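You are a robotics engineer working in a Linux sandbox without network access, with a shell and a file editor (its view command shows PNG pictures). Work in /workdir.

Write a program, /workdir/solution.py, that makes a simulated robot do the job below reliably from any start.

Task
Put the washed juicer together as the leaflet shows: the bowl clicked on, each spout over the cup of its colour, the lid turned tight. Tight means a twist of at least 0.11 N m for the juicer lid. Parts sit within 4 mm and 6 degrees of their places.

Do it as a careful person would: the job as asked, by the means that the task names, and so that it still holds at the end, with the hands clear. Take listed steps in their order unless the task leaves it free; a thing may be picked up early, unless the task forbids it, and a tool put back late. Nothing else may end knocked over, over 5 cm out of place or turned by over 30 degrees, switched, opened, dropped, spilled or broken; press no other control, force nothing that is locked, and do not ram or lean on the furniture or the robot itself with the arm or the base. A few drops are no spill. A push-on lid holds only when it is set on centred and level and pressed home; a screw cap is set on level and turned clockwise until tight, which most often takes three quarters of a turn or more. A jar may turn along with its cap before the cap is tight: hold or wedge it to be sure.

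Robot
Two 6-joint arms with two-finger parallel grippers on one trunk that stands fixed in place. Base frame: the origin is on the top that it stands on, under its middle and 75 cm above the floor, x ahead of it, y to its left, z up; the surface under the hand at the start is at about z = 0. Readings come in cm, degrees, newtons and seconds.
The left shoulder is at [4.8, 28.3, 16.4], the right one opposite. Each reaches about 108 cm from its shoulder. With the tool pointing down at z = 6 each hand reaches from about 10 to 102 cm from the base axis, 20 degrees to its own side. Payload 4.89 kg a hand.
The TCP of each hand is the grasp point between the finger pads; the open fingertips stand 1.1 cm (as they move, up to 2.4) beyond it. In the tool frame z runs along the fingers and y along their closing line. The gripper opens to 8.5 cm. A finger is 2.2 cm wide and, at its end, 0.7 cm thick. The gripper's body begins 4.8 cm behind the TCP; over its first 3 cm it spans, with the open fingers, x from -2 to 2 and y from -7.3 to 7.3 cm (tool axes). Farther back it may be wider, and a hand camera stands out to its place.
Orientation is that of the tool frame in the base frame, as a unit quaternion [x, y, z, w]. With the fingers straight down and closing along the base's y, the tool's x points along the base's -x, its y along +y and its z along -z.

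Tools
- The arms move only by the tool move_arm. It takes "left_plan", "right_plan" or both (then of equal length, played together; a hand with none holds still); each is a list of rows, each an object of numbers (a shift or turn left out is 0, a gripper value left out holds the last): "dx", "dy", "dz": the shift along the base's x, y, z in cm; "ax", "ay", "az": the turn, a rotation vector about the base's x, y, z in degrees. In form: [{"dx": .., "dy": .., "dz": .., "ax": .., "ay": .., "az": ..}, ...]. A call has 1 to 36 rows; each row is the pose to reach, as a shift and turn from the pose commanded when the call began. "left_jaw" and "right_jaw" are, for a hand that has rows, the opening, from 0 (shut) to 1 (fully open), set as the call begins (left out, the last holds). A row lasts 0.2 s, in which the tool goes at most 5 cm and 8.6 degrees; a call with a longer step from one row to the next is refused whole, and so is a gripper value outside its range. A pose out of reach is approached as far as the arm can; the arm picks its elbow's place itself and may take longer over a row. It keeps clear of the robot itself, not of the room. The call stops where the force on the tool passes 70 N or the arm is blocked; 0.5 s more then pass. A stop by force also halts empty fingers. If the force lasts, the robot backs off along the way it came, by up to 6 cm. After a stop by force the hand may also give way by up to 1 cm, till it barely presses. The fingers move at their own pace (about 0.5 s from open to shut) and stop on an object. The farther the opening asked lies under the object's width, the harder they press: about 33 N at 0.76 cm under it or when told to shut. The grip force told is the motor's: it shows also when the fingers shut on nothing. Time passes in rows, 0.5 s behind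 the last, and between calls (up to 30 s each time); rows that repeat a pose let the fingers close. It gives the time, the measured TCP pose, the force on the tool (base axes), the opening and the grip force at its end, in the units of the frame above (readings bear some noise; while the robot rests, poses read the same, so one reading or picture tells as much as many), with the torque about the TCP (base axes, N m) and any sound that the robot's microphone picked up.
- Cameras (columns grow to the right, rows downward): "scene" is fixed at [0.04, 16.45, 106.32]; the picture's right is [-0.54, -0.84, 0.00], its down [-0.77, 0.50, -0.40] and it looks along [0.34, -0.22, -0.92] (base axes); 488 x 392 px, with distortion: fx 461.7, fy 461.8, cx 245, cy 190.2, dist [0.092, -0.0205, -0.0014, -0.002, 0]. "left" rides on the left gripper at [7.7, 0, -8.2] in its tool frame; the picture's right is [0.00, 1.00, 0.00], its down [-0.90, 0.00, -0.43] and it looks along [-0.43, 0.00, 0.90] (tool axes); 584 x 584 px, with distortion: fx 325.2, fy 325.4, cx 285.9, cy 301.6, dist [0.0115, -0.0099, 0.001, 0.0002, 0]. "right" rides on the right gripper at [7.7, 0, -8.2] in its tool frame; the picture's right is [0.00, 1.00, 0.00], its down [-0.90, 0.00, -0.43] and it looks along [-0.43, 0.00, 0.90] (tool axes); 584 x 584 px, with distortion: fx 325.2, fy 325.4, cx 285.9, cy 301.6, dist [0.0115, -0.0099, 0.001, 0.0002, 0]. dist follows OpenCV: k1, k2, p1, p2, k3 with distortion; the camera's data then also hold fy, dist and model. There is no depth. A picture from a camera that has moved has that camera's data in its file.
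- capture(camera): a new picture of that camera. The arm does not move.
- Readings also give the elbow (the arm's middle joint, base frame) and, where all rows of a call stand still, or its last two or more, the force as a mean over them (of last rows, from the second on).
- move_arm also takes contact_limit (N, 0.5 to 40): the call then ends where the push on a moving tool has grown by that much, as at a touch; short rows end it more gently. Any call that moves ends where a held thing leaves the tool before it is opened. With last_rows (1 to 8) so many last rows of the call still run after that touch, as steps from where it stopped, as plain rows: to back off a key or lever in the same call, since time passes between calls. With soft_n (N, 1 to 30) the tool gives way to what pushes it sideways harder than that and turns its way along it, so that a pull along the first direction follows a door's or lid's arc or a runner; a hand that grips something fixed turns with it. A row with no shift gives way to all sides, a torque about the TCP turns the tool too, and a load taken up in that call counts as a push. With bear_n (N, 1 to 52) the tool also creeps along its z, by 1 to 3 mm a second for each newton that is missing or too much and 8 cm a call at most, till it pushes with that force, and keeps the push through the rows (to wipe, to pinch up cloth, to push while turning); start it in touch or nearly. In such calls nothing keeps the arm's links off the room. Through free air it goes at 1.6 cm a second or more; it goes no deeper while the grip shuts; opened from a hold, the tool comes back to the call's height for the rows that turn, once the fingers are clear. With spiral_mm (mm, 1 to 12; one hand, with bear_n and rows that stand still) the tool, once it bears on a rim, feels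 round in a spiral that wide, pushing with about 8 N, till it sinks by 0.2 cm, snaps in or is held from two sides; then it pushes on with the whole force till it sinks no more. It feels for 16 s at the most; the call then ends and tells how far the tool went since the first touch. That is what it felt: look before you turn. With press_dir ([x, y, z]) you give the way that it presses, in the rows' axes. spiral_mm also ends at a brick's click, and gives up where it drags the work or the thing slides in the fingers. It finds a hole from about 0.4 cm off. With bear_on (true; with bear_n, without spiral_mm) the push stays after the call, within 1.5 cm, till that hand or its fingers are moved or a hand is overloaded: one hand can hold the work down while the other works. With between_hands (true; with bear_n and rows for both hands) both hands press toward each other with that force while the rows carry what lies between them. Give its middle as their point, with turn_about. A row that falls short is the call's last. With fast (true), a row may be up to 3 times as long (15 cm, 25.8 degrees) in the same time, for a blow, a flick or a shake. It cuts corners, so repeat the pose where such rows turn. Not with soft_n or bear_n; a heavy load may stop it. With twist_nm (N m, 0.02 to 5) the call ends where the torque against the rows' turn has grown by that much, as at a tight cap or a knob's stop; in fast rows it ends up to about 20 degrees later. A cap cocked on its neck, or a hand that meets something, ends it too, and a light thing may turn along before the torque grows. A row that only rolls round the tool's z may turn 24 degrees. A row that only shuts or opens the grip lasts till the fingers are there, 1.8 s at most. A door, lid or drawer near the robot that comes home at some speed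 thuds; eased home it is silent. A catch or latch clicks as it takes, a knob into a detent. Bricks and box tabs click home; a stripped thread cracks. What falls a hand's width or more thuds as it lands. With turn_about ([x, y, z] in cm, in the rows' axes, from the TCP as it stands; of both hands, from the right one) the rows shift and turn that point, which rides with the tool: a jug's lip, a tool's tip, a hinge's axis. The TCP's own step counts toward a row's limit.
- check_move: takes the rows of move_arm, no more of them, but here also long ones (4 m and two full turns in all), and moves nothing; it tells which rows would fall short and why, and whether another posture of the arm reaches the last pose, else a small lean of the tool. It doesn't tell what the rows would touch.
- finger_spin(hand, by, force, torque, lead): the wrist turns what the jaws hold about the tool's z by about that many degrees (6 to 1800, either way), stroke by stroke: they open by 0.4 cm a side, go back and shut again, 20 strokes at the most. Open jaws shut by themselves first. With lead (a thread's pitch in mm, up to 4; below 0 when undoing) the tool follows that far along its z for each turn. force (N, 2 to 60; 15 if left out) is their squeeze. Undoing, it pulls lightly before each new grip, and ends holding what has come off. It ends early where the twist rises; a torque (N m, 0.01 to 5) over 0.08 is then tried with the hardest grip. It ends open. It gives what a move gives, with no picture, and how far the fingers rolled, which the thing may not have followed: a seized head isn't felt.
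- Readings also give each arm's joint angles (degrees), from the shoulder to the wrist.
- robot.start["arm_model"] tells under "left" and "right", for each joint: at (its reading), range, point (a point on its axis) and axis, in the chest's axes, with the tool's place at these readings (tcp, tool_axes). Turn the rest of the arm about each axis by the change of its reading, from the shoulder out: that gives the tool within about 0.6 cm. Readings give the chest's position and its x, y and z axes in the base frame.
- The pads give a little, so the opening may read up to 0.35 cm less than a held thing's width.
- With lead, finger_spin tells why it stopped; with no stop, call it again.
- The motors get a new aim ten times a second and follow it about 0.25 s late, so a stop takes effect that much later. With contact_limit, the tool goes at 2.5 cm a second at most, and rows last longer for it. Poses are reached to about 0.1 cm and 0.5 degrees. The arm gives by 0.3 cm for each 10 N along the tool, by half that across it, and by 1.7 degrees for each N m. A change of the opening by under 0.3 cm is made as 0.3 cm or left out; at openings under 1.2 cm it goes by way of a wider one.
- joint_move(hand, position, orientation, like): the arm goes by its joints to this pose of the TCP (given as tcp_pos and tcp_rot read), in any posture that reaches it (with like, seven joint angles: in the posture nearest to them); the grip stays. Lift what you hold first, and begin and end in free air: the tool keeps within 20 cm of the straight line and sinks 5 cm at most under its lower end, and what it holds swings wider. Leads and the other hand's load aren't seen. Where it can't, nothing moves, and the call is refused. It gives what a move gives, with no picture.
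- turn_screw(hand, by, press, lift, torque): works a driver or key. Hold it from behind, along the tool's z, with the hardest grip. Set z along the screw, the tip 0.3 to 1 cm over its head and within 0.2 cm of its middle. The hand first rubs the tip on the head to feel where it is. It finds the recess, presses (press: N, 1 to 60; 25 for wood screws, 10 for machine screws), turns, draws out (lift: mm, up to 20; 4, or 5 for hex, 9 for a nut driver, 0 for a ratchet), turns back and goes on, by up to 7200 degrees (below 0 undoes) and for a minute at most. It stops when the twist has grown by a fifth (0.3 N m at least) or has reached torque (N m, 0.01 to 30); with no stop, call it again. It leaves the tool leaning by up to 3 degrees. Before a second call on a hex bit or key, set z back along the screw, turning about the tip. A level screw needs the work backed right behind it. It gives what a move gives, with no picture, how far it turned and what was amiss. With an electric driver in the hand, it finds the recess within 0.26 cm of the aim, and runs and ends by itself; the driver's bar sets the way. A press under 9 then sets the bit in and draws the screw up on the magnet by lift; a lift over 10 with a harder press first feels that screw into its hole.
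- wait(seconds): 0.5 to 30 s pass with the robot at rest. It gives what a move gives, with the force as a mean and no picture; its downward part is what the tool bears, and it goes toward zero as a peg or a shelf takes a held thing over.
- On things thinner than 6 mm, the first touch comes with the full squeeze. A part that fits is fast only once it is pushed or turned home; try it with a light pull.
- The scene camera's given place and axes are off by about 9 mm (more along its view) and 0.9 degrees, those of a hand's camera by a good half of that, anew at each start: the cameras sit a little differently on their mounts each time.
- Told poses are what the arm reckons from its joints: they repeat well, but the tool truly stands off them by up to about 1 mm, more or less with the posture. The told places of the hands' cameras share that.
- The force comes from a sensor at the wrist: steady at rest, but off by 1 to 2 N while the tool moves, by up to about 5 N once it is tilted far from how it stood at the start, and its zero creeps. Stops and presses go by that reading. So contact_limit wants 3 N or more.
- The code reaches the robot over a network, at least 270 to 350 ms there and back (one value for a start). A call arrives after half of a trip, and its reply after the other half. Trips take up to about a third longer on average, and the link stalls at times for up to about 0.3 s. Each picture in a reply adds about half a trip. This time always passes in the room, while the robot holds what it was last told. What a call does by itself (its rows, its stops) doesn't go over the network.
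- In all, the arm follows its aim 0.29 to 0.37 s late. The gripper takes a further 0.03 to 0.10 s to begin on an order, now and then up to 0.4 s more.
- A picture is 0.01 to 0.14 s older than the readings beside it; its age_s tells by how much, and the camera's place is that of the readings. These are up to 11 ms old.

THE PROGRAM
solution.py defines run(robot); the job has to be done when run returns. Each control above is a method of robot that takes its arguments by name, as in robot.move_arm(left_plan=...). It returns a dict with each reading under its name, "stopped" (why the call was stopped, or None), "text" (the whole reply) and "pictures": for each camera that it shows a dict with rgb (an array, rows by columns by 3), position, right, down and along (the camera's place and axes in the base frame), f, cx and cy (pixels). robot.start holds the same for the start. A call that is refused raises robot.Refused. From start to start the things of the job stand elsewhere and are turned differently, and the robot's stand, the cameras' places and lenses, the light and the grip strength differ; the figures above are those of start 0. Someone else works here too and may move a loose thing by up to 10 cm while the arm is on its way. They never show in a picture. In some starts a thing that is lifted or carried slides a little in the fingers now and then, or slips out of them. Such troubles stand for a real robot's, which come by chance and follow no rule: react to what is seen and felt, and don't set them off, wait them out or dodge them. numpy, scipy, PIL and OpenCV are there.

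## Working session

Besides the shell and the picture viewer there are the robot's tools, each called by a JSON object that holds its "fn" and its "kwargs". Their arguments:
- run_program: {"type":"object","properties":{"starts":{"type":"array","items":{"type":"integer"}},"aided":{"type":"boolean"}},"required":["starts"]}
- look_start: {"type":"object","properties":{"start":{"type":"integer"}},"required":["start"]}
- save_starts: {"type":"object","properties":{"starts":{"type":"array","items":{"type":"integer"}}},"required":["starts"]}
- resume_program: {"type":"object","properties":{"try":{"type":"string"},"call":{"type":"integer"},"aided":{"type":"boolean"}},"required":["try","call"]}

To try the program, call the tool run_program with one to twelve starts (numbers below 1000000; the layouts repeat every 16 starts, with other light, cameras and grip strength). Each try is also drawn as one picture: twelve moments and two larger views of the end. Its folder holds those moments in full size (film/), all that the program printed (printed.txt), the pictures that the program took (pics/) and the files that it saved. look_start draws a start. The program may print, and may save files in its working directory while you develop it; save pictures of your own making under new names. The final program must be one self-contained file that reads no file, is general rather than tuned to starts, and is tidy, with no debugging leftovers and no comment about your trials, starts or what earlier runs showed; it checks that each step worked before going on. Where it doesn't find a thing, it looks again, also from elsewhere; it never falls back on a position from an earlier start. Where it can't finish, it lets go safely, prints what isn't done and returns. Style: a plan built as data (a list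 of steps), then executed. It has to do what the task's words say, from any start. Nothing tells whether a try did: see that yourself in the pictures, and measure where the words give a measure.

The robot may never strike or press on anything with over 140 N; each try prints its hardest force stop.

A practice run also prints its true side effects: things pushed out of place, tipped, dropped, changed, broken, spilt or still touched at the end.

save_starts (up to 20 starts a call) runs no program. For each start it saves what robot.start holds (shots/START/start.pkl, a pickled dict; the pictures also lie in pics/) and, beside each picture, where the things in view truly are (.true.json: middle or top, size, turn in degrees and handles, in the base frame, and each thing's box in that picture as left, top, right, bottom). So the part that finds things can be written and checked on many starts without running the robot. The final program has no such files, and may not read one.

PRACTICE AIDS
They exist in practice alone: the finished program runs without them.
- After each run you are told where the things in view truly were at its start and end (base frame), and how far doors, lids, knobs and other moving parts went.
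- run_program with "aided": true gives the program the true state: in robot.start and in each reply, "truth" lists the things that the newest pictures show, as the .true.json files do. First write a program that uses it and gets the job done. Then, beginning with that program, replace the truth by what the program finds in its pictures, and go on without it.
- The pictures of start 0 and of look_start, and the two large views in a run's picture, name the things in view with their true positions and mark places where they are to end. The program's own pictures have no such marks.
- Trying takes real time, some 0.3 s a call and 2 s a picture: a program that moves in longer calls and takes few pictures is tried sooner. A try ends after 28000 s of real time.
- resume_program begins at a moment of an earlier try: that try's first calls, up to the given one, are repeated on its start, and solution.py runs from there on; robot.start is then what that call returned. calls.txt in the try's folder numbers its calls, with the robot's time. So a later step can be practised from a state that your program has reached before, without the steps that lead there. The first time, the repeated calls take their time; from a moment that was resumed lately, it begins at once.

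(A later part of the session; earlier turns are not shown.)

{"fn": "run_program", "kwargs": {"starts": [120,121,122,123,124,125,126,127,128,129,130,131], "aided": false}}

```text
start 120: the program ran to its end; ended at 571 s after 292 calls; force stops 0; side effects: none; picture: runs/032_start120/film.png
truly, at the start (base frame, cm): juicer base middle [39.5, -6.2, 5.5], turned -93.0 degrees; juice cup middle [28.5, -30.3, 3.4], turned 126.0 degrees; pulp cup middle [45.8, -44.1, 3.4], turned -90.0 degrees; juice sieve middle [36.6, -42.6, 1.4], turned -90.0 degrees; hopper middle [30.0, 32.1, 2.1], turned -67.0 degrees; strainer basket middle [25.4, -42.4, 4.1], turned -90.0 degrees; auger middle [32.3, 14.9, 4.1], turned -90.0 degrees; pusher middle [23.3, 16.4, 4.4], turned -90.0 degrees; juicing bowl middle [45.4, 22.3, 4.2], turned 100.0 degrees; juicer lid middle [43.1, -29.8, 4.2], turned -90.0 degrees; square bowl middle [53.6, 47.2, 17.1], turned -75.0 degrees; juicer leaflet middle [61.8, -36.6, 13.3], turned -90.0 degrees; wire rack middle [58.3, 54.7, 8.6], turned -87.0 degrees; square bowl middle [62.7, 28.2, 2.2], turned -129.0 degrees; square bowl middle [62.0, 60.3, 17.1], turned -78.0 degrees; blue tray middle [34.8, -35.6, 0.6], turned -90.0 degrees
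truly, at the end (base frame, cm): juicer base middle [39.5, -6.2, 5.5], turned -93.0 degrees; juice cup middle [39.0, -16.0, 3.7], turned -162.0 degrees; pulp cup middle [40.1, 3.6, 3.7], turned -18.0 degrees; juice sieve middle [39.0, -16.0, 6.8], turned -28.0 degrees; hopper middle [39.5, -6.1, 22.5], turned -75.0 degrees; pusher middle [39.5, -6.1, 21.4], turned -93.0 degrees; juicing bowl middle [39.5, -6.2, 11.8], turned -93.0 degrees; juicer lid middle [39.5, -6.2, 18.5], turned 86.0 degrees; blue tray middle [34.8, -35.6, 0.6], turned -90.0 degrees; wire rack middle [58.3, 54.7, 8.6], turned -87.0 degrees; juicer leaflet middle [61.8, -36.6, 13.3], turned -90.0 degrees; teal tray middle [34.8, 22.4, 0.6], turned -90.0 degrees
Trouble: the sieve is not where it was.
The juicer is put together.

start 121: the program ran to its end; ended at 557 s after 310 calls; force stops 0; side effects: none; picture: runs/032_start121/film.png
truly, at the start (base frame, cm): juicer base middle [38.3, 3.3, 5.5], turned 90.0 degrees; juice cup middle [31.2, -18.1, 3.4], turned 95.0 degrees; pulp cup middle [47.1, -32.1, 3.4], turned 86.0 degrees; juice sieve middle [36.4, -32.4, 1.4], turned -91.0 degrees; hopper middle [25.7, 38.7, 2.1], turned -85.0 degrees; strainer basket middle [23.9, -28.3, 4.1], turned -80.0 degrees; auger middle [33.3, 25.0, 4.1], turned -85.0 degrees; pusher middle [24.2, 25.7, 4.4], turned -85.0 degrees; juicing bowl middle [46.3, 39.4, 4.2], turned 3.0 degrees; juicer lid middle [43.2, -19.8, 4.2], turned -91.0 degrees; square bowl middle [54.6, 58.2, 17.1], turned -78.0 degrees; juicer leaflet middle [61.8, -26.6, 13.3], turned -90.0 degrees; square bowl middle [63.7, 40.3, 2.2], turned -84.0 degrees; teal tray middle [35.2, 32.7, 0.6], turned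 -85.0 degrees; wire rack middle [59.6, 65.4, 8.6], turned -90.0 degrees; square bowl middle [54.1, 71.2, 17.2], turned -96.0 degrees
truly, at the end (base frame, cm): juicer base middle [38.3, 3.3, 5.5], turned 90.0 degrees; juice cup middle [38.3, 13.1, 3.7], turned 170.0 degrees; pulp cup middle [38.1, -6.5, 3.7], turned 157.0 degrees; juice sieve middle [38.4, 13.1, 6.8], turned -36.0 degrees; hopper middle [38.3, 3.3, 22.5], turned -132.0 degrees; pusher middle [38.3, 3.3, 21.4], turned -81.0 degrees; juicing bowl middle [38.3, 3.3, 11.8], turned 90.0 degrees; juicer lid middle [38.3, 3.3, 18.5], turned 88.0 degrees; teal tray middle [35.2, 32.7, 0.6], turned -85.0 degrees; blue tray middle [34.7, -25.4, 0.6], turned -91.0 degrees; juicer leaflet middle [61.8, -26.6, 13.3], turned -90.0 degrees; wire rack middle [59.6, 65.4, 8.6], turned -90.0 degrees
Trouble: the pusher is not where it was.
The juicer is put together.

start 122: the program ran to its end; ended at 528 s after 291 calls; force stops 0; side effects: none; picture: runs/032_start122/film.png
truly, at the start (base frame, cm): juicer base middle [32.0, 14.0, 5.5], turned -10.0 degrees; juice cup middle [27.9, -12.6, 3.4], turned 112.0 degrees; pulp cup middle [45.7, -30.3, 3.4], turned -90.0 degrees; juice sieve middle [36.5, -28.8, 1.4], turned -90.0 degrees; hopper middle [22.7, 42.3, 2.1], turned 115.0 degrees; strainer basket middle [25.3, -28.7, 4.1], turned -90.0 degrees; auger middle [32.3, 29.9, 4.1], turned -90.0 degrees; pusher middle [23.3, 31.4, 4.4], turned -90.0 degrees; juicing bowl middle [43.3, 37.3, 4.2], turned -90.0 degrees; juicer lid middle [42.9, -16.0, 4.2], turned -90.0 degrees; square bowl middle [54.5, 62.0, 17.1], turned -78.0 degrees; juicer leaflet middle [61.9, -23.5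, 13.3], turned -90.0 degrees; teal tray middle [34.8, 37.4, 0.6], turned -90.0 degrees; square bowl middle [54.0, 75.1, 17.2], turned -96.0 degrees; wire rack middle [59.6, 69.3, 8.6], turned -90.0 degrees; square bowl middle [64.0, 39.6, 2.2], turned -89.0 degrees
truly, at the end (base frame, cm): juicer base middle [32.0, 14.0, 5.5], turned -10.0 degrees; pulp cup middle [22.4, 15.8, 3.7], turned -85.0 degrees; juice sieve middle [41.7, 12.5, 6.8], turned -85.0 degrees; hopper middle [32.0, 14.0, 22.5], turned 113.0 degrees; pusher middle [32.0, 14.1, 21.4], turned -71.0 degrees; juicing bowl middle [32.0, 14.0, 11.8], turned -11.0 degrees; juicer lid middle [32.0, 14.0, 18.5], turned 95.0 degrees; square bowl middle [54.5, 62.0, 17.1], turned -78.0 degrees; teal tray middle [34.8, 37.4, 0.6], turned -90.0 degrees; blue tray middle [34.7, -21.8, 0.6], turned -90.0 degrees; juicer leaflet middle [61.9, -23.5, 13.3], turned -90.0 degrees
The juicer is put together.

start 123: the program ran to its end; ended at 530 s after 279 calls; force stops 0; side effects: none; picture: runs/032_start123/film.png
truly, at the start (base frame, cm): juicer base middle [35.2, -5.9, 5.5], turned -20.0 degrees; juice cup middle [31.4, -26.9, 3.4], turned 33.0 degrees; pulp cup middle [45.8, -44.1, 3.4], turned -90.0 degrees; juice sieve middle [36.6, -42.6, 1.4], turned -90.0 degrees; hopper middle [30.0, 28.2, 2.1], turned 46.0 degrees; strainer basket middle [24.7, -38.6, 4.1], turned -1.0 degrees; auger middle [31.4, 15.5, 4.1], turned -94.0 degrees; pusher middle [22.5, 17.6, 4.4], turned -94.0 degrees; juicing bowl middle [43.5, 23.4, 4.2], turned 90.0 degrees; juicer lid middle [43.1, -29.8, 4.2], turned -90.0 degrees; square bowl middle [47.4, 48.3, 17.1], turned -78.0 degrees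; square bowl middle [61.9, 26.5, 2.2], turned -100.0 degrees; wire rack middle [52.5, 55.5, 8.6], turned -90.0 degrees; square bowl middle [56.5, 61.0, 17.1], turned -81.0 degrees; square bowl middle [47.0, 61.4, 17.2], turned -96.0 degrees; juicer leaflet middle [61.8, -36.6, 13.3], turned -90.0 degrees
truly, at the end (base frame, cm): juicer base middle [35.2, -5.9, 5.5], turned -20.0 degrees; juice cup middle [44.4, -9.3, 3.7], turned 27.0 degrees; pulp cup middle [26.0, -2.4, 3.7], turned -95.0 degrees; juice sieve middle [44.4, -9.3, 6.8], turned -95.0 degrees; hopper middle [35.2, -5.9, 22.5], turned 40.0 degrees; pusher middle [35.2, -5.9, 21.4], turned -100.0 degrees; juicing bowl middle [35.2, -5.9, 11.8], turned -20.0 degrees; juicer lid middle [35.2, -5.9, 18.5], turned 84.0 degrees; square bowl middle [47.4, 48.3, 17.1], turned -78.0 degrees; square bowl middle [47.0, 61.4, 17.2], turned -96.0 degrees; wire rack middle [52.5, 55.5, 8.6], turned -90.0 degrees; square bowl middle [56.5, 61.0, 17.1], turned -81.0 degrees; blue tray middle [34.8, -35.6, 0.6], turned -90.0 degrees; juicer leaflet middle [61.8, -36.6, 13.3], turned -90.0 degrees; teal tray middle [34.4, 22.8, 0.6], turned -94.0 degrees
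The juicer is put together.

start 124: the program ran to its end; ended at 586 s after 313 calls; force stops 0; side effects: none; picture: runs/032_start124/film.png
truly, at the start (base frame, cm): juicer base middle [31.2, 7.7, 5.5], turned -5.0 degrees; juice cup middle [19.2, -20.1, 3.4], turned 137.0 degrees; pulp cup middle [40.5, -34.0, 3.4], turned -90.0 degrees; juice sieve middle [31.3, -32.4, 1.4], turned -90.0 degrees; hopper middle [25.2, 40.7, 2.1], turned -67.0 degrees; strainer basket middle [18.4, -30.9, 4.1], turned 87.0 degrees; auger middle [27.3, 24.9, 4.1], turned -90.0 degrees; pusher middle [18.3, 26.4, 4.4], turned -90.0 degrees; juicing bowl middle [38.3, 32.3, 4.2], turned -90.0 degrees; juicer lid middle [36.3, -20.3, 4.2], turned -90.0 degrees; square bowl middle [48.9, 56.8, 17.1], turned -80.0 degrees; square bowl middle [48.8, 69.8, 17.2], turned -98.0 degrees; wire rack middle [54.2, 63.8, 8.6], turned -92.0 degrees; square bowl middle [58.3, 69.2, 17.1], turned -83.0 degrees; square bowl middle [58.8, 39.3, 2.2], turned -71.0 degrees; teal tray middle [29.8, 32.4, 0.6], turned -90.0 degrees
truly, at the end (base frame, cm): juicer base middle [31.2, 7.7, 5.5], turned -5.0 degrees; pulp cup middle [21.5, 8.7, 3.7], turned -102.0 degrees; juice sieve middle [41.0, 6.8, 6.8], turned -104.0 degrees; hopper middle [31.2, 7.8, 22.5], turned -75.0 degrees; pusher middle [31.2, 7.7, 21.4], turned -66.0 degrees; juicing bowl middle [31.2, 7.7, 11.8], turned -6.0 degrees; juicer lid middle [31.2, 7.7, 18.5], turned 85.0 degrees; teal tray middle [29.8, 32.4, 0.6], turned -90.0 degrees; square bowl middle [48.8, 69.8, 17.2], turned -98.0 degrees; juicer leaflet middle [56.8, -26.6, 13.3], turned -90.0 degrees; blue tray middle [29.5, -25.4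, 0.6], turned -90.0 degrees; wire rack middle [54.2, 63.8, 8.6], turned -92.0 degrees; square bowl middle [58.3, 69.2, 17.1], turned -83.0 degrees; square bowl middle [58.8, 39.3, 2.2], turned -71.0 degrees
Trouble: the strainer basket is not where it was.
The juicer is put together.

start 125: the program ran to its end; ended at 536 s after 280 calls; force stops 0; side effects: none; picture: runs/032_start125/film.png
truly, at the start (base frame, cm): juicer base middle [33.9, -2.2, 5.5], turned -33.0 degrees; juice cup middle [22.3, -21.1, 3.4], turned 116.0 degrees; pulp cup middle [44.0, -40.2, 3.4], turned 97.0 degrees; juice sieve middle [36.6, -37.6, 1.4], turned -90.0 degrees; hopper middle [28.0, 33.8, 2.1], turned -137.0 degrees; strainer basket middle [23.6, -38.1, 4.1], turned -94.0 degrees; auger middle [32.3, 19.9, 4.1], turned -90.0 degrees; pusher middle [23.3, 21.4, 4.4], turned -90.0 degrees; juicing bowl middle [43.3, 27.4, 4.2], turned -90.0 degrees; juicer lid middle [43.1, -24.8, 4.2], turned -90.0 degrees; square bowl middle [52.9, 51.4, 17.1], turned -77.0 degrees; square bowl middle [52.2, 64.4, 17.2], turned -95.0 degrees; wire rack middle [57.9, 58.7, 8.6], turned -89.0 degrees; square bowl middle [61.7, 64.2, 17.1], turned -80.0 degrees; juicer leaflet middle [61.8, -31.6, 13.3], turned -90.0 degrees; square bowl middle [62.7, 32.5, 2.2], turned -84.0 degrees
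truly, at the end (base frame, cm): juicer base middle [33.9, -2.2, 5.5], turned -33.0 degrees; juice cup middle [42.2, -7.6, 3.7], turned 97.0 degrees; pulp cup middle [25.8, 3.1, 3.7], turned 79.0 degrees; juice sieve middle [42.2, -7.7, 6.8], turned -93.0 degrees; hopper middle [34.0, -2.2, 22.5], turned -139.0 degrees; pusher middle [33.9, -2.3, 21.4], turned -94.0 degrees; juicing bowl middle [34.0, -2.3, 11.8], turned -34.0 degrees; juicer lid middle [33.9, -2.2, 18.5], turned 86.0 degrees; square bowl middle [52.2, 64.4, 17.2], turned -95.0 degrees; blue tray middle [34.8, -30.6, 0.6], turned -90.0 degrees; teal tray middle [34.8, 27.4, 0.6], turned -90.0 degrees; wire rack middle [57.9, 58.7, 8.6], turned -89.0 degrees; juicer leaflet middle [61.8, -31.6, 13.3], turned -90.0 degrees
The juicer is put together.

start 126: the program ran to its end; ended at 524 s after 291 calls; force stops 0; side effects: none; picture: runs/032_start126/film.png
truly, at the start (base frame, cm): juicer base middle [35.2, -2.7, 5.5], turned 2.0 degrees; juice cup middle [29.4, -21.2, 3.4], turned 43.0 degrees; pulp cup middle [45.8, -34.1, 3.4], turned -90.0 degrees; juice sieve middle [36.6, -32.6, 1.4], turned -90.0 degrees; strainer basket middle [25.4, -32.4, 4.1], turned -90.0 degrees; auger middle [32.3, 24.9, 4.1], turned -90.0 degrees; pusher middle [23.3, 26.4, 4.4], turned -90.0 degrees; juicing bowl middle [43.3, 32.3, 4.2], turned -90.0 degrees; juicer lid middle [43.1, -19.8, 4.2], turned -90.0 degrees; square bowl middle [47.3, 57.1, 17.1], turned -72.0 degrees; wire rack middle [51.6, 64.9, 8.6], turned -84.0 degrees; juicer leaflet middle [61.8, -26.6, 13.3], turned -90.0 degrees; square bowl middle [45.4, 70.0, 17.2], turned -90.0 degrees; square bowl middle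 [54.9, 70.7, 17.1], turned -75.0 degrees; square bowl middle [65.9, 40.4, 2.2], turned -89.0 degrees; teal tray middle [34.8, 32.4, 0.6], turned -90.0 degrees
truly, at the end (base frame, cm): juicer base middle [35.2, -2.7, 5.5], turned 2.0 degrees; juice cup middle [45.0, -2.2, 3.7], turned 30.0 degrees; pulp cup middle [25.4, -3.1, 3.7], turned -87.0 degrees; juice sieve middle [45.0, -2.2, 6.8], turned -87.0 degrees; hopper middle [35.1, -2.7, 22.5], turned -87.0 degrees; pusher middle [35.2, -2.5, 21.4], turned -88.0 degrees; juicing bowl middle [35.2, -2.7, 11.8], turned 2.0 degrees; juicer lid middle [35.2, -2.7, 18.5], turned 93.0 degrees; teal tray middle [34.8, 32.4, 0.6], turned -90.0 degrees; wire rack middle [51.6, 64.9, 8.6], turned -84.0 degrees; blue tray middle [34.8, -25.6, 0.6], turned -90.0 degrees; juicer leaflet middle [61.8, -26.6, 13.3], turned -90.0 degrees
The juicer is put together.

start 127: the program ran to its end; ended at 570 s after 337 calls; force stops 0; side effects: none; picture: runs/032_start127/film.png
truly, at the start (base frame, cm): juicer base middle [25.7, 0.8, 5.5], turned 179.0 degrees; juice cup middle [25.8, -16.4, 3.4], turned 40.0 degrees; pulp cup middle [40.8, -34.1, 3.4], turned -90.0 degrees; juice sieve middle [31.6, -32.6, 1.4], turned -90.0 degrees; hopper middle [23.6, 37.9, 2.1], turned -89.0 degrees; strainer basket middle [19.8, -34.2, 4.1], turned 13.0 degrees; auger middle [27.1, 25.4, 4.1], turned -90.0 degrees; juicing bowl middle [39.5, 38.2, 4.2], turned 15.0 degrees; juicer lid middle [38.1, -19.8, 4.2], turned -90.0 degrees; square bowl middle [47.7, 58.0, 17.1], turned -75.0 degrees; square bowl middle [46.6, 71.0, 17.2], turned -93.0 degrees; wire rack middle [52.5, 65.4, 8.6], turned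 -88.0 degrees; square bowl middle [56.1, 71.1, 17.1], turned -79.0 degrees; juicer leaflet middle [56.8, -26.2, 13.3], turned -91.0 degrees; square bowl middle [60.3, 39.0, 2.2], turned -86.0 degrees; teal tray middle [29.7, 32.9, 0.6], turned -90.0 degrees
truly, at the end (base frame, cm): juicer base middle [25.7, 0.8, 5.5], turned 179.0 degrees; juice cup middle [15.9, 0.9, 3.7], turned 39.0 degrees; pulp cup middle [35.6, 0.4, 3.7], turned -91.0 degrees; juice sieve middle [15.9, 0.9, 6.8], turned -91.0 degrees; hopper middle [25.8, 0.9, 22.5], turned -63.0 degrees; pusher middle [25.8, 0.8, 21.4], turned -85.0 degrees; juicing bowl middle [25.7, 0.8, 11.8], turned 179.0 degrees; juicer lid middle [25.7, 0.8, 18.5], turned 89.0 degrees; teal tray middle [29.7, 32.9, 0.6], turned -90.0 degrees; juicer leaflet middle [56.8, -26.2, 13.3], turned -91.0 degrees; blue tray middle [29.8, -25.6, 0.6], turned -90.0 degrees; wire rack middle [52.5, 65.4, 8.6], turned -88.0 degrees; square bowl middle [60.3, 39.0, 2.2], turned -86.0 degrees
Trouble: the pusher is not where it was.
The juicer is put together.

start 128: the simulator could not run this start; take another

start 129: the simulator could not run this start; take another

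start 130: the program ran to its end; ended at 531 s after 287 calls; force stops 0; side effects: none; picture: runs/032_start130/film.png
truly, at the start (base frame, cm): juicer base middle [25.1, 4.1, 5.5], turned -34.0 degrees; juice cup middle [25.9, -19.2, 3.4], turned 21.0 degrees; pulp cup middle [40.5, -31.3, 3.4], turned 88.0 degrees; juice sieve middle [31.6, -32.6, 1.4], turned -90.0 degrees; hopper middle [26.2, 37.4, 2.1], turned 69.0 degrees; strainer basket middle [20.4, -32.4, 4.1], turned -90.0 degrees; auger middle [27.9, 25.0, 4.1], turned -91.0 degrees; pusher middle [18.9, 26.6, 4.4], turned -91.0 degrees; juicing bowl middle [39.0, 32.3, 4.2], turned -91.0 degrees; juicer lid middle [38.1, -19.8, 4.2], turned -90.0 degrees; square bowl middle [50.0, 57.1, 17.1], turned -78.0 degrees; square bowl middle [59.0, 69.8, 17.1], turned -81.0 degrees; wire rack middle [55.0, 64.4, 8.6], turned -90.0 degrees; square bowl middle [49.5, 70.1, 17.2], turned -96.0 degrees; square bowl middle [58.3, 40.8, 2.2], turned -88.0 degrees; juicer leaflet middle [56.8, -26.6, 13.3], turned -90.0 degrees
truly, at the end (base frame, cm): juicer base middle [25.1, 4.1, 5.5], turned -34.0 degrees; juice cup middle [33.3, -1.4, 3.7], turned 1.0 degrees; pulp cup middle [17.1, 9.7, 3.7], turned 68.0 degrees; juice sieve middle [33.2, -1.3, 6.8], turned -95.0 degrees; hopper middle [25.1, 4.2, 22.5], turned 37.0 degrees; pusher middle [25.1, 4.2, 21.4], turned -140.0 degrees; juicing bowl middle [25.2, 4.1, 11.8], turned -35.0 degrees; juicer lid middle [25.1, 4.1, 18.5], turned 85.0 degrees; square bowl middle [50.0, 57.1, 17.1], turned -78.0 degrees; teal tray middle [30.5, 32.5, 0.6], turned -91.0 degrees; square bowl middle [49.5, 70.1, 17.2], turned -96.0 degrees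; juicer leaflet middle [56.8, -26.6, 13.3], turned -90.0 degrees; blue tray middle [29.8, -25.6, 0.6], turned -90.0 degrees; wire rack middle [55.0, 64.4, 8.6], turned -90.0 degrees; square bowl middle [58.3, 40.8, 2.2], turned -88.0 degrees; square bowl middle [59.0, 69.8, 17.1], turned -81.0 degrees
The juicer is put together.

start 131: the simulator could not run this start; take another
```

```bash
cd /workdir; ls -d runs/032*; ls runs/032_start127; cat runs/032_start127/printed.txt | head; tail -25 runs/032_start127/calls.txt | cut -c1-220; free -g; nproc; df -h /workdir | tail -1
```

```text
runs/032_start120
runs/032_start121
runs/032_start122
runs/032_start123
runs/032_start124
runs/032_start125
runs/032_start126
runs/032_start127
runs/032_start130
calls.txt
film
film.png
pics
printed.txt
solution.py
Trouble: the pusher is not where it was.
The juicer is put together.
313 526.1 s move_arm
314 526.4 s capture
315 527.7 s move_arm
316 530.7 s move_arm
317 531.0 s capture
318 533.1 s move_arm
319 535.2 s move_arm
320 537.1 s move_arm
321 541.4 s move_arm
322 541.6 s capture
323 545.3 s move_arm
324 545.6 s capture
325 547.5 s move_arm
326 547.8 s capture
327 549.0 s move_arm
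328 554.3 s move_arm
329 556.9 s move_arm
330 559.5 s move_arm
331 561.3 s move_arm
332 562.8 s move_arm
333 563.2 s capture
334 564.9 s move_arm
335 565.3 s capture
336 568.7 s move_arm
337 570.2 s move_arm
               total        used        free      shared  buff/cache   available
Mem:               3           0           3           0           0           3
Swap:              0           0           0
2
/dev/vda        252G   13G   69G  16% /
```

View /workdir/runs/032_start127/film.png

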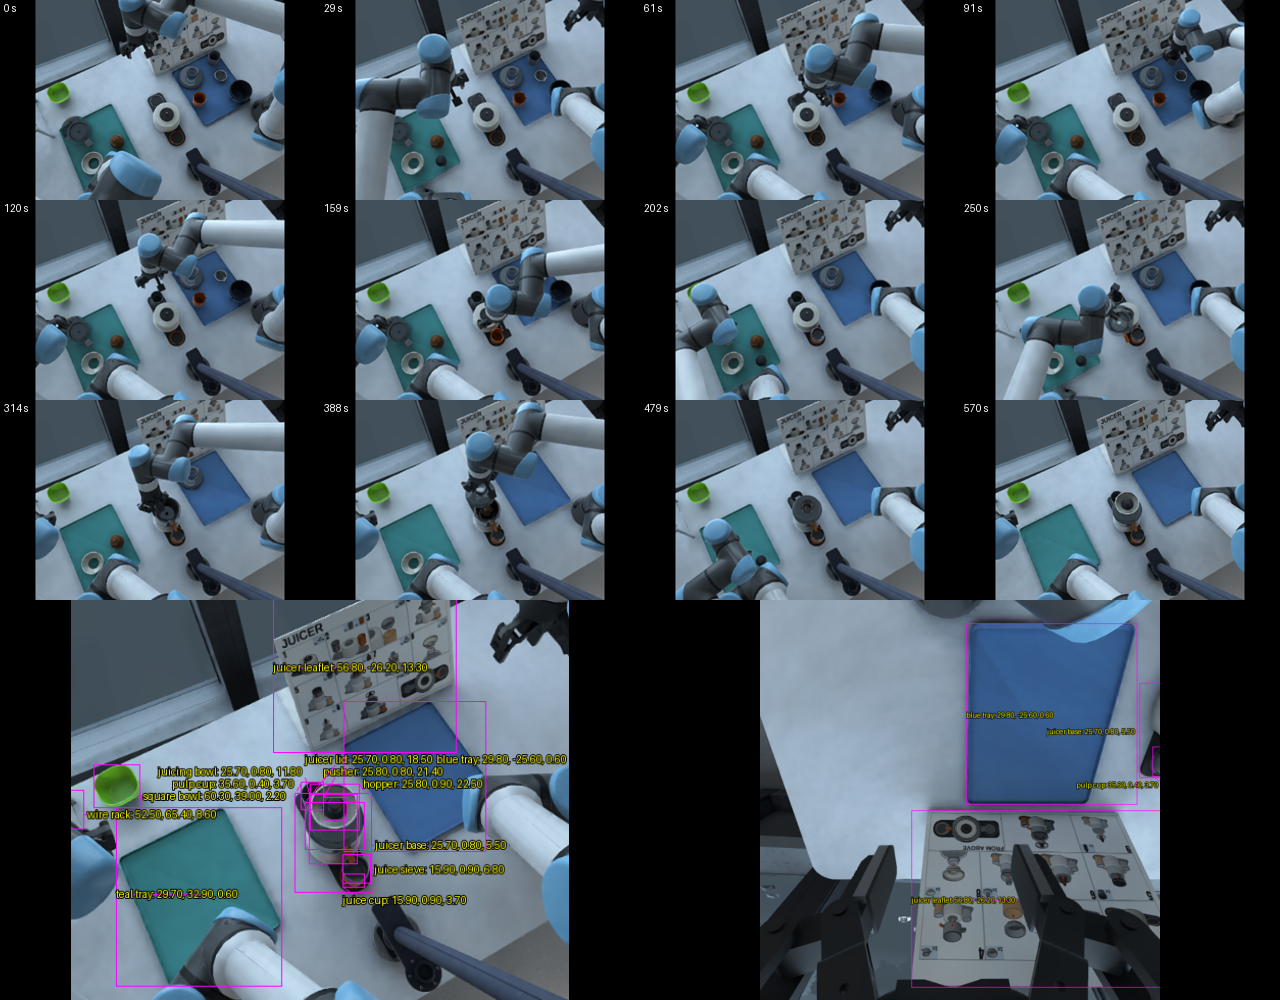

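```bash
cd /workdir; sed -n 420,800p solution.py
```

```text
            best, top = shifted(T, *shifts[score.argmax()]), score.max()
    return best


def turned(T, yaws=(0,), leans=(0,), rolls=(0,)):
    return [T @ pose(0, 0, 0, *angles) for angles in product(yaws, leans, rolls)]


def tipped(shape, T, angles):
    """The shape at T, tipped about its middle by each pair of these angles."""
    middle = pose(z=shape.height / 2)
    return [each @ inverse(middle) for each in turned(T @ middle, leans=angles, rolls=angles)]


def reconsider(views, shape, expected, rivals, half, free, others=()):
    """The expected pose, unless the pictures clearly favour one near the rivals; and its likeness."""
    rival = fit(views, shape, settle(views, shape, rivals, half, others), free, others)[0]
    kept, new = (np.mean([likeness(view, shape, T, others)[0] for view in views]) for T in (expected, rival))
    return (rival, new) if new > kept + 0.05 else (expected, kept)


def spouts_aligned(views, T, yaws):
    """The bowl's pose T, turned about its axis (by about one of the yaws) so that x points along the orange spout."""
    views = [view.within(T) for view in views]
    tube = np.array([(x, 0, 3.9 - 0.2 * x) for x in np.arange(6, 8.1, 0.5)])

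    def support(turn):
        points = moved(turn, tube)
        edges = sum(np.prod(likeness(view, SPOUTS, turn)) for view in views)
        return edges + sum((view.warmth(points).clip(0, 0.5) * view.in_sight(points)).mean() for view in views)

    return T @ fit(views, SPOUTS, max((pose(yaw=yaw) for yaw in yaws), key=support), (YAW,))[0]


def relocate(view, shape, T, others):
    """The pose T of a standing shape, or a new one if the picture plainly shows it elsewhere."""
    def score(T):
        return np.prod(np.minimum(likeness(view, shape, T, others), (1, 0.3))) / 0.3

    guesses = [T] + sweep(view, shape, turned(T, range(-24, 25, 3)), (9, 9))
    best = max((fit([view], shape, guess, (X, Y, YAW), others, (0.25, *FINE))[0] for guess in guesses), key=score)
    return best if score(best) > max(0.55, score(T) + 0.04) else T


def ring_warmth(views, T):
    """How orange these views show the ring to which the x axis of the base at T points."""
    ring = moved(T, circle(2.98, 1.0, RING_X)[0])
    return np.mean([view.warmth(ring).clip(0, 0.5) for view in views])


def find_base(view):
    """The pose of the juicer's base in the picture, or None."""
    best, top = None, 0.55
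    for T in sweep(view, MOTOR, [pose(*view.camera()[:2, 3])], (27, 27), count=3):
        T = fit([view], MOTOR, T, (X, Y, Z), spreads=(0.25, *FINE))[0]
        T = max(turned(T, range(0, 360, 3)), key=lambda T: ring_warmth([view], T))
        T = fit([view], BASE, settle([view], BASE, turned(T, range(-12, 13, 2)), (0.4, 0.4, 0.8)), (X, Y, Z, YAW))[0]
        score = likeness(view, BASE, T)[0]
        if score > top and abs(T[2, 3]) < 3:
            best, top = shifted(T, z=-T[2, 3]), score
    return best


def calibrate(views, guess):
    """Corrects the camera's mount from views of the base. Returns its pose (x toward the orange ring), or None."""
    points = BASE.edges(np.array([0, 0, 30.0]))[0][::5]
    seen = []
    for view in views:
        T = settle([view], BASE, turned(guess, (-1.5, 0, 1.5)), (2, 2, 2.4))
        seen.append(view.pixels(moved(fit([view], BASE, T, (X, Y, Z, YAW))[0], points)))

    def errors(x):
        world = moved(pose(x[6], x[7], 0, x[8]), points)
        return np.concatenate([(view.pixels(world, x[:6]) - pixels).ravel() for view, pixels in zip(views, seen)])

    x = least_squares(errors, [0] * 6 + [*guess[:2, 3], yaw_of(guess)], loss='soft_l1').x
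    before = views[0].mount.copy()
    views[0].mount += x[:6]
    T = max(turned(pose(x[6], x[7], 0, x[8]), (0, 180)), key=lambda T: ring_warmth(views, T))
    T = fit(views, BASE, T, (X, Y, YAW), spreads=(0.1, 0.06, 0.05, 0.05), calibrate=True)[0]
    if min(likeness(view, BASE, T)[0] for view in views) < 0.55 or ring_warmth(views, T) < 0.1:
        views[0].mount[:] = before
        return None
    return T


# ---------------------------------------------------------------- arms


class Trouble(Exception):
    """A step did not go as planned."""


class Arm:
    """One arm. Its poses are those of the hand's frame: the TCP, with z up the tool and the camera toward -x."""

    def __init__(self, robot, side, readings, sounds):
        self.robot, self.side, self.readings, self.sounds = robot, side, readings, sounds
        self.sign = 1 if side == 'left' else -1
        self.column = np.array(robot.start['arm_model'][side]['point'][0][:2])
        self.seat = inverse(self.pose) @ told_camera(robot.start['pictures'][side])
        self.mount = np.zeros(6)
        self.park = pose(33, 41 * self.sign, 36)
        self.zero = np.zeros(6)

    def reading(self, name):
        return np.array(self.readings[f'{self.side}_{name}'])

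    @property
    def pose(self):
        T = pose(*self.reading('tcp_pos'))
        T[:3, :3] = Rotation.from_quat(self.reading('tcp_rot')).as_matrix() * (-1, 1, -1)
        return T

    @property
    def width(self):
        return float(self.reading('gripper_width'))

    @property
    def wrench(self):
        """Force and torque on the tool since the last tare."""
        return np.r_[self.reading('force'), self.reading('torque')] - self.zero

    def tare(self):
        self.zero += self.wrench

    def wrist(self, hand):
        """Where the wrist stands (x, y), from the arm's column, when the hand is at this pose."""
        return moved(hand, np.array([0, 0, 24.2]))[:2] - self.column

    def shoulder_room(self, hand, bodies):
        """How far the drum of the shoulder, which swings with the arm, stays from these (shape, pose) bodies."""
        x, y = self.wrist(hand)
        swing = np.arctan2(y, x) + self.sign * np.arcsin(min(13.3 / np.hypot(x, y), 1))
        back = inverse(pose(*self.column, 16.4, np.degrees(swing)))
        rooms = []
        for shape, T in bodies:
            ahead, aside, above = moved(back, T[:3, 3])
            from_axis = np.linalg.norm(((ahead, -above) - shape.section).clip(0), axis=1).min()
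            rooms.append(max(from_axis - 8.3, abs(aside + 13 * self.sign) - 8 - shape.radius))
        return min(rooms)

    def plan(self, poses):
        here = self.pose
        rows = [np.r_[T[:3, 3] - here[:3, 3], Rotation.from_matrix(T[:3, :3] @ here[:3, :3].T).as_rotvec(degrees=True)]
                for T in poses]
        return {f'{self.side}_plan': [dict(zip(('dx', 'dy', 'dz', 'ax', 'ay', 'az'), row.tolist())) for row in rows]}

    def play(self, poses, jaw=None, **options):
        """One call of move_arm through these poses. Returns its reply."""
        if jaw is not None:
            options[f'{self.side}_jaw'] = min(jaw / 8.5, 1.0)
        reply = self.robot.move_arm(**self.plan(poses), **options)
        self.readings.update(reply)
        self.sounds += re.findall('snap|pop', reply.get('heard', ''))
        return reply

    def path(self, goals, step, turn=7.5):
        """Short steps from here through the goals; the wrist never turns through the back."""
        poses, start = [], coordinates(self.pose)
        for goal in map(coordinates, goals):
            run = goal - start
            count = int(max(np.linalg.norm(run[:3]) / step, np.linalg.norm(run[3:]) / turn)) + 1
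            poses += [pose(*(start + run * (i + 1) / count)) for i in range(count)]
            start = goal
        return poses

    def go(self, *goals, jaw=None, step=4.0, **options):
        """Moves through the goals. Returns why it was stopped, or None."""
        poses = self.path(goals, step)
        for first in range(0, len(poses), 22):
            stopped = self.play(poses[first:first + 22], jaw, **options)['stopped']
            if stopped:
                return stopped
        return None

    def reaches(self, poses, jaw):
        return 'every row is in reach' in self.robot.check_move(**self.plan(poses), **{f'{self.side}_jaw': jaw / 8.5})

    def set_jaw(self, jaw):
        self.play([self.pose] * 4, jaw)

    def shut(self, width):
        """Shuts the fingers on a thing this wide, gently at first."""
        for jaw in (width + 0.4, width - 0.1, 0) if width > 1.2 else (0,):
            self.set_jaw(jaw)

    def holds(self, width):
        return max(width - 0.4, 0.05) < self.width < width + 0.4

    def look(self):
        picture = self.robot.capture(camera=self.side)['pictures'][self.side]
        return View(picture, self.width, self.seat, self.mount)


# ---------------------------------------------------------------- the parts


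@dataclass(eq=False)
class Part:
    """A part of the juicer: its place in the frame of the base, and how it is gripped."""

    name: str
    shape: Shape
    z: float             # height of its foot at its place
    mouth: float         # height of the top of what it is lowered into or over
    width: float         # opening of the fingers when shut on it
    depth: float         # how far below its top the fingertips reach
    opening: float       # opening of the fingers on the way to it
    wall: float = 0.0    # radius of the wall that is pinched; 0 if it is taken by both sides
    x: float = 0.0       # its place along the base
    on: object = None    # the part that centres it, unless the base does
    proud: float = 0.0   # how much higher it rests until it is pressed or turned home
    slack: float = 0.3   # from how far above its place it slides home by itself
    lean: int = 20       # how far the hand may lean on it
    sway: int = 9        # how far it may swing in the fingers
    plain: float = 0.44  # the score from which it counts as seen
    orange: bool = False
    keyed: bool = False
    screwed: bool = False

    def grip(self, yaw, lean, side):
        """The hand's pose on the part, in the part's frame."""
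        tips = self.shape.height - self.depth + 0.66 * np.sin(np.radians(lean))
        return pose(yaw=yaw) @ pose(0, side * self.wall, tips, 0, lean) @ pose(z=fingertip(self.width))

    def bodies(self, T):
        return [(self.shape, T)] + [(SPOUT_ROOM, T @ pose(x)) for x in (-7.3, 7.3) if self.keyed]


PULP_CUP = Part('pulp cup', CUP, z=0.7, mouth=4.5, width=5.77, depth=2.2, opening=7.6, x=-RING_X, lean=30)
JUICE_CUP = Part('juice cup', CUP, z=0.7, mouth=4.5, width=5.77, depth=2.2, opening=7.6, x=RING_X, lean=30, orange=True)
JUICE_SIEVE = Part('sieve', SIEVE, z=5.8, mouth=6.7, width=5.89, depth=1.0, opening=7.6, x=RING_X, on=JUICE_CUP,
                   slack=0.7, plain=0.58)
JUICING_BOWL = Part('bowl', BOWL, z=8.0, mouth=11.0, width=0.47, depth=2.6, opening=2.6, wall=5.37, proud=0.1,
                    keyed=True)
BASKET = Part('strainer basket', STRAINER, z=9.4, mouth=15.5, width=0.45, depth=0.9, opening=2.2, wall=4.72,
              on=JUICING_BOWL)
JUICER_AUGER = Part('auger', AUGER, z=9.4, mouth=16.7, width=1.8, depth=1.8, opening=3.8, slack=0.5, lean=30,
                    orange=True)
JUICER_LID = Part('lid', LID, z=14.7, mouth=16.8, width=4.5, depth=1.35, opening=6.6, on=JUICING_BOWL, proud=0.35,
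                  slack=0.5, screwed=True)
JUICER_HOPPER = Part('hopper', HOPPER, z=20.9, mouth=22.2, width=0.3, depth=0.85, opening=1.5, wall=4.39, on=JUICER_LID,
                     slack=0.5)
JUICER_PUSHER = Part('pusher', PUSHER, z=17.45, mouth=24.2, width=2.5, depth=2.0, opening=4.3, on=JUICER_LID, slack=1.0,
                     lean=30, sway=0)
PARTS = [PULP_CUP, JUICE_CUP, JUICE_SIEVE, JUICING_BOWL, BASKET, JUICER_AUGER, JUICER_LID, JUICER_HOPPER, JUICER_PUSHER]


def sighting(views, part, guess, free, others):
    """How plainly the views show the part on the table at about this pose (0 to 1), and its pose there."""
    shape = part.shape
    T, found = fit(views, shape, guess, free, others)
    scores, shares = np.array([likeness(view, shape, T, others) for view in views]).T
    rim = moved(T, np.vstack([circle(0.9 * r, z)[0] for r, z in shape.section if r and z == shape.height]))
    warmth = np.concatenate([view.warmth(rim)[view.in_sight(rim)] for view in views])
    orange = (warmth > 0.15).sum() > len(warmth) / 2
    lowest = moved(T, circle(*shape.section[1])[0])[:, 2].min()
    if orange != part.orange or not -0.4 < lowest < 1:
        return 0.0, T
    return (found + scores @ shares / max(shares.sum(), 1.5)) / 2, T


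def standing(views, part, others):
    """The sightings of the part standing upright."""
    guesses = []
    for view in views:
        for T in sweep(view, part.shape, [pose(*view.camera()[:2, 3] + (9, 0), 0.4)], (27, 27)):
            if all(apart(T, other) > 1 for other in guesses):
                guesses.append(T)
    return [sighting(views, part, settle(views, part.shape, [T], (0.6, 0.6, 0.4)), UPRIGHT, others) for T in guesses]


def leaning(views, part, others, spot):
    """The sightings of the part leaning on something near this spot (x, y), as it may after a fall."""
    shape = part.shape
    stances = [pose(*spot, 0.4 + shape.section[1, 0] * np.sin(np.radians(tilt)), yaw, tilt)
               for tilt in (10, 20, 30) for yaw in range(0, 360, 600 // tilt)]
    guesses = [settle(views, shape, tipped(shape, T, (-5, 0, 5)), (0.6, 0.6, 1.0))
               for view in views for T in sweep(view, shape, stances, (9, 9), count=2)]
    hits = [sighting(views, part, T, LEANING, others) for T in guesses]
    return [(score, T) for score, T in hits if tilt_of(T) > 4]


def in_hand(views, part, held):
    """The part's pose in the hand as the views show it; held is what it was before."""
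    views = [view.within(view.hand) for view in views]
    pivot = pose(z=part.depth / 2 - fingertip(part.width))
    leans, rolls = range(-part.sway, part.sway + 1, 3), range(-6, 7, 3) if part.wall else (0,)
    rivals = [T @ inverse(pivot) @ held for T in turned(pivot, leans=leans, rolls=rolls)]
    free = [X, Y, Z] + [TILT_X] * (part.wall > 0) + [TILT_Y] * (part.sway > 0)
    held, score = reconsider(views, part.shape, fit(views, part.shape, held, free)[0], rivals, (0.6, 0.2, 1.2), free)
    if score < 0.35:
        raise Trouble(f'the {part.name} is not in the hand')
    if not part.wall:  # the fingers centre it better than the camera sees it
        return shifted(held, y=-held[1, 3])
    return spouts_aligned(views, held, range(-10, 11, 2)) if part.keyed and shows_spout(held) else held


def slide(view, part, T):
    """How far below the pose T the view shows a held part to hang."""
    kept, lower = fit([view], part.shape, T, UPRIGHT)[0], shifted(T, z=-part.depth / 2)
    seen = reconsider([view], part.shape, kept, [lower], (0.4, 0.4, part.depth / 2), UPRIGHT)[0]
    return T[2, 3] - seen[2, 3]


def juicer_bodies(base, fitted):
    """The (shape, pose) bodies of a base at this pose and of the parts fitted to it."""
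    bodies = [(BASE, base)] + [(PLATE, base @ pose(x)) for x in (-RING_X, RING_X)]
    return bodies + [body for part, T in fitted.items() for body in part.bodies(base @ T)]


def overlap(body, other):
    return apart(body[1], other[1]) < 0.8 * (body[0].radius + other[0].radius)


# ---------------------------------------------------------------- the job

NEAR_SPOTS = (33, 12), (31, 25), (37, 34), (32, 41)
FAR_SPOTS = (28, 4), (42, 8), (44, 24), (40, 45)


class Job:
    """What is known of the table, and the steps that change it."""

    def __init__(self, robot):
        readings = dict(robot.start)
        self.sounds = []     # a snap where the bowl clicked on, a pop where it came off
        self.arms = {side: Arm(robot, side, readings, self.sounds) for side in ('left', 'right')}
        self.base = {}       # arm: the pose of the juicer's base as that arm reckons it
        self.loose = {}      # part: its pose on the table
        self.scores = {}     # part: how plainly it was seen there
        self.fitted = {}     # part: its pose in the frame of the base
        self.load = None     # (arm, part, its pose where it was taken, grip) while a part is held
        self.snags = []      # hand poses that the arm was kept from reaching
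        self.mishap = None   # (arm, hand pose) at the latest trouble

    # ---- what stands where

    def juicer(self, arm, but=None):
        """The (shape, pose) bodies of the juicer as far as it is built."""
        return juicer_bodies(self.base[arm], {part: T for part, T in self.fitted.items() if part is not but})

    def bodies(self, arm, but=None):
        return self.juicer(arm) + [body for part, T in self.loose.items() if part is not but for body in part.bodies(T)]

    def place(self, arm, part):
        """Where the part comes to rest when it is set down."""
        x, y = self.fitted[part.on][:2, 3] if part.on else (part.x, 0)
        return self.base[arm] @ pose(x, y, part.z + part.proud)

    def top(self):
        poses = {**self.loose, **self.fitted}
        return max([BASE.height] + [T[2, 3] + part.shape.height for part, T in poses.items()])

    def clicked(self):
        return self.sounds[-1:] == ['snap']

    # ---- getting about

    def make_room(self, arm):
        for other in self.arms.values():
            if other is not arm and apart(other.pose, other.park) > 2:
                self.travel(other, other.park)

    def travel(self, arm, goal, jaw=None, hang=3.0):
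        """Takes the hand up, across and down to the goal. hang is how far its load reaches below the TCP."""
        if goal is not arm.park:
            self.make_room(arm)
        height = self.top() + 2.5 + hang
        up, over = (shifted(T, z=max(height - T[2, 3], 0)) for T in (arm.pose, goal))
        stopped = arm.go(up, over, goal, jaw=jaw)
        if stopped:
            raise Trouble(f'the {arm.side} hand was stopped on its way')

    def nearest_arm(self):
        return min(self.arms.values(), key=lambda arm: apart(arm.pose, self.base[arm]))

    def look_from(self, arm, goal, hang=3.0):
        self.travel(arm, goal, hang=hang)
        return arm.look()
```

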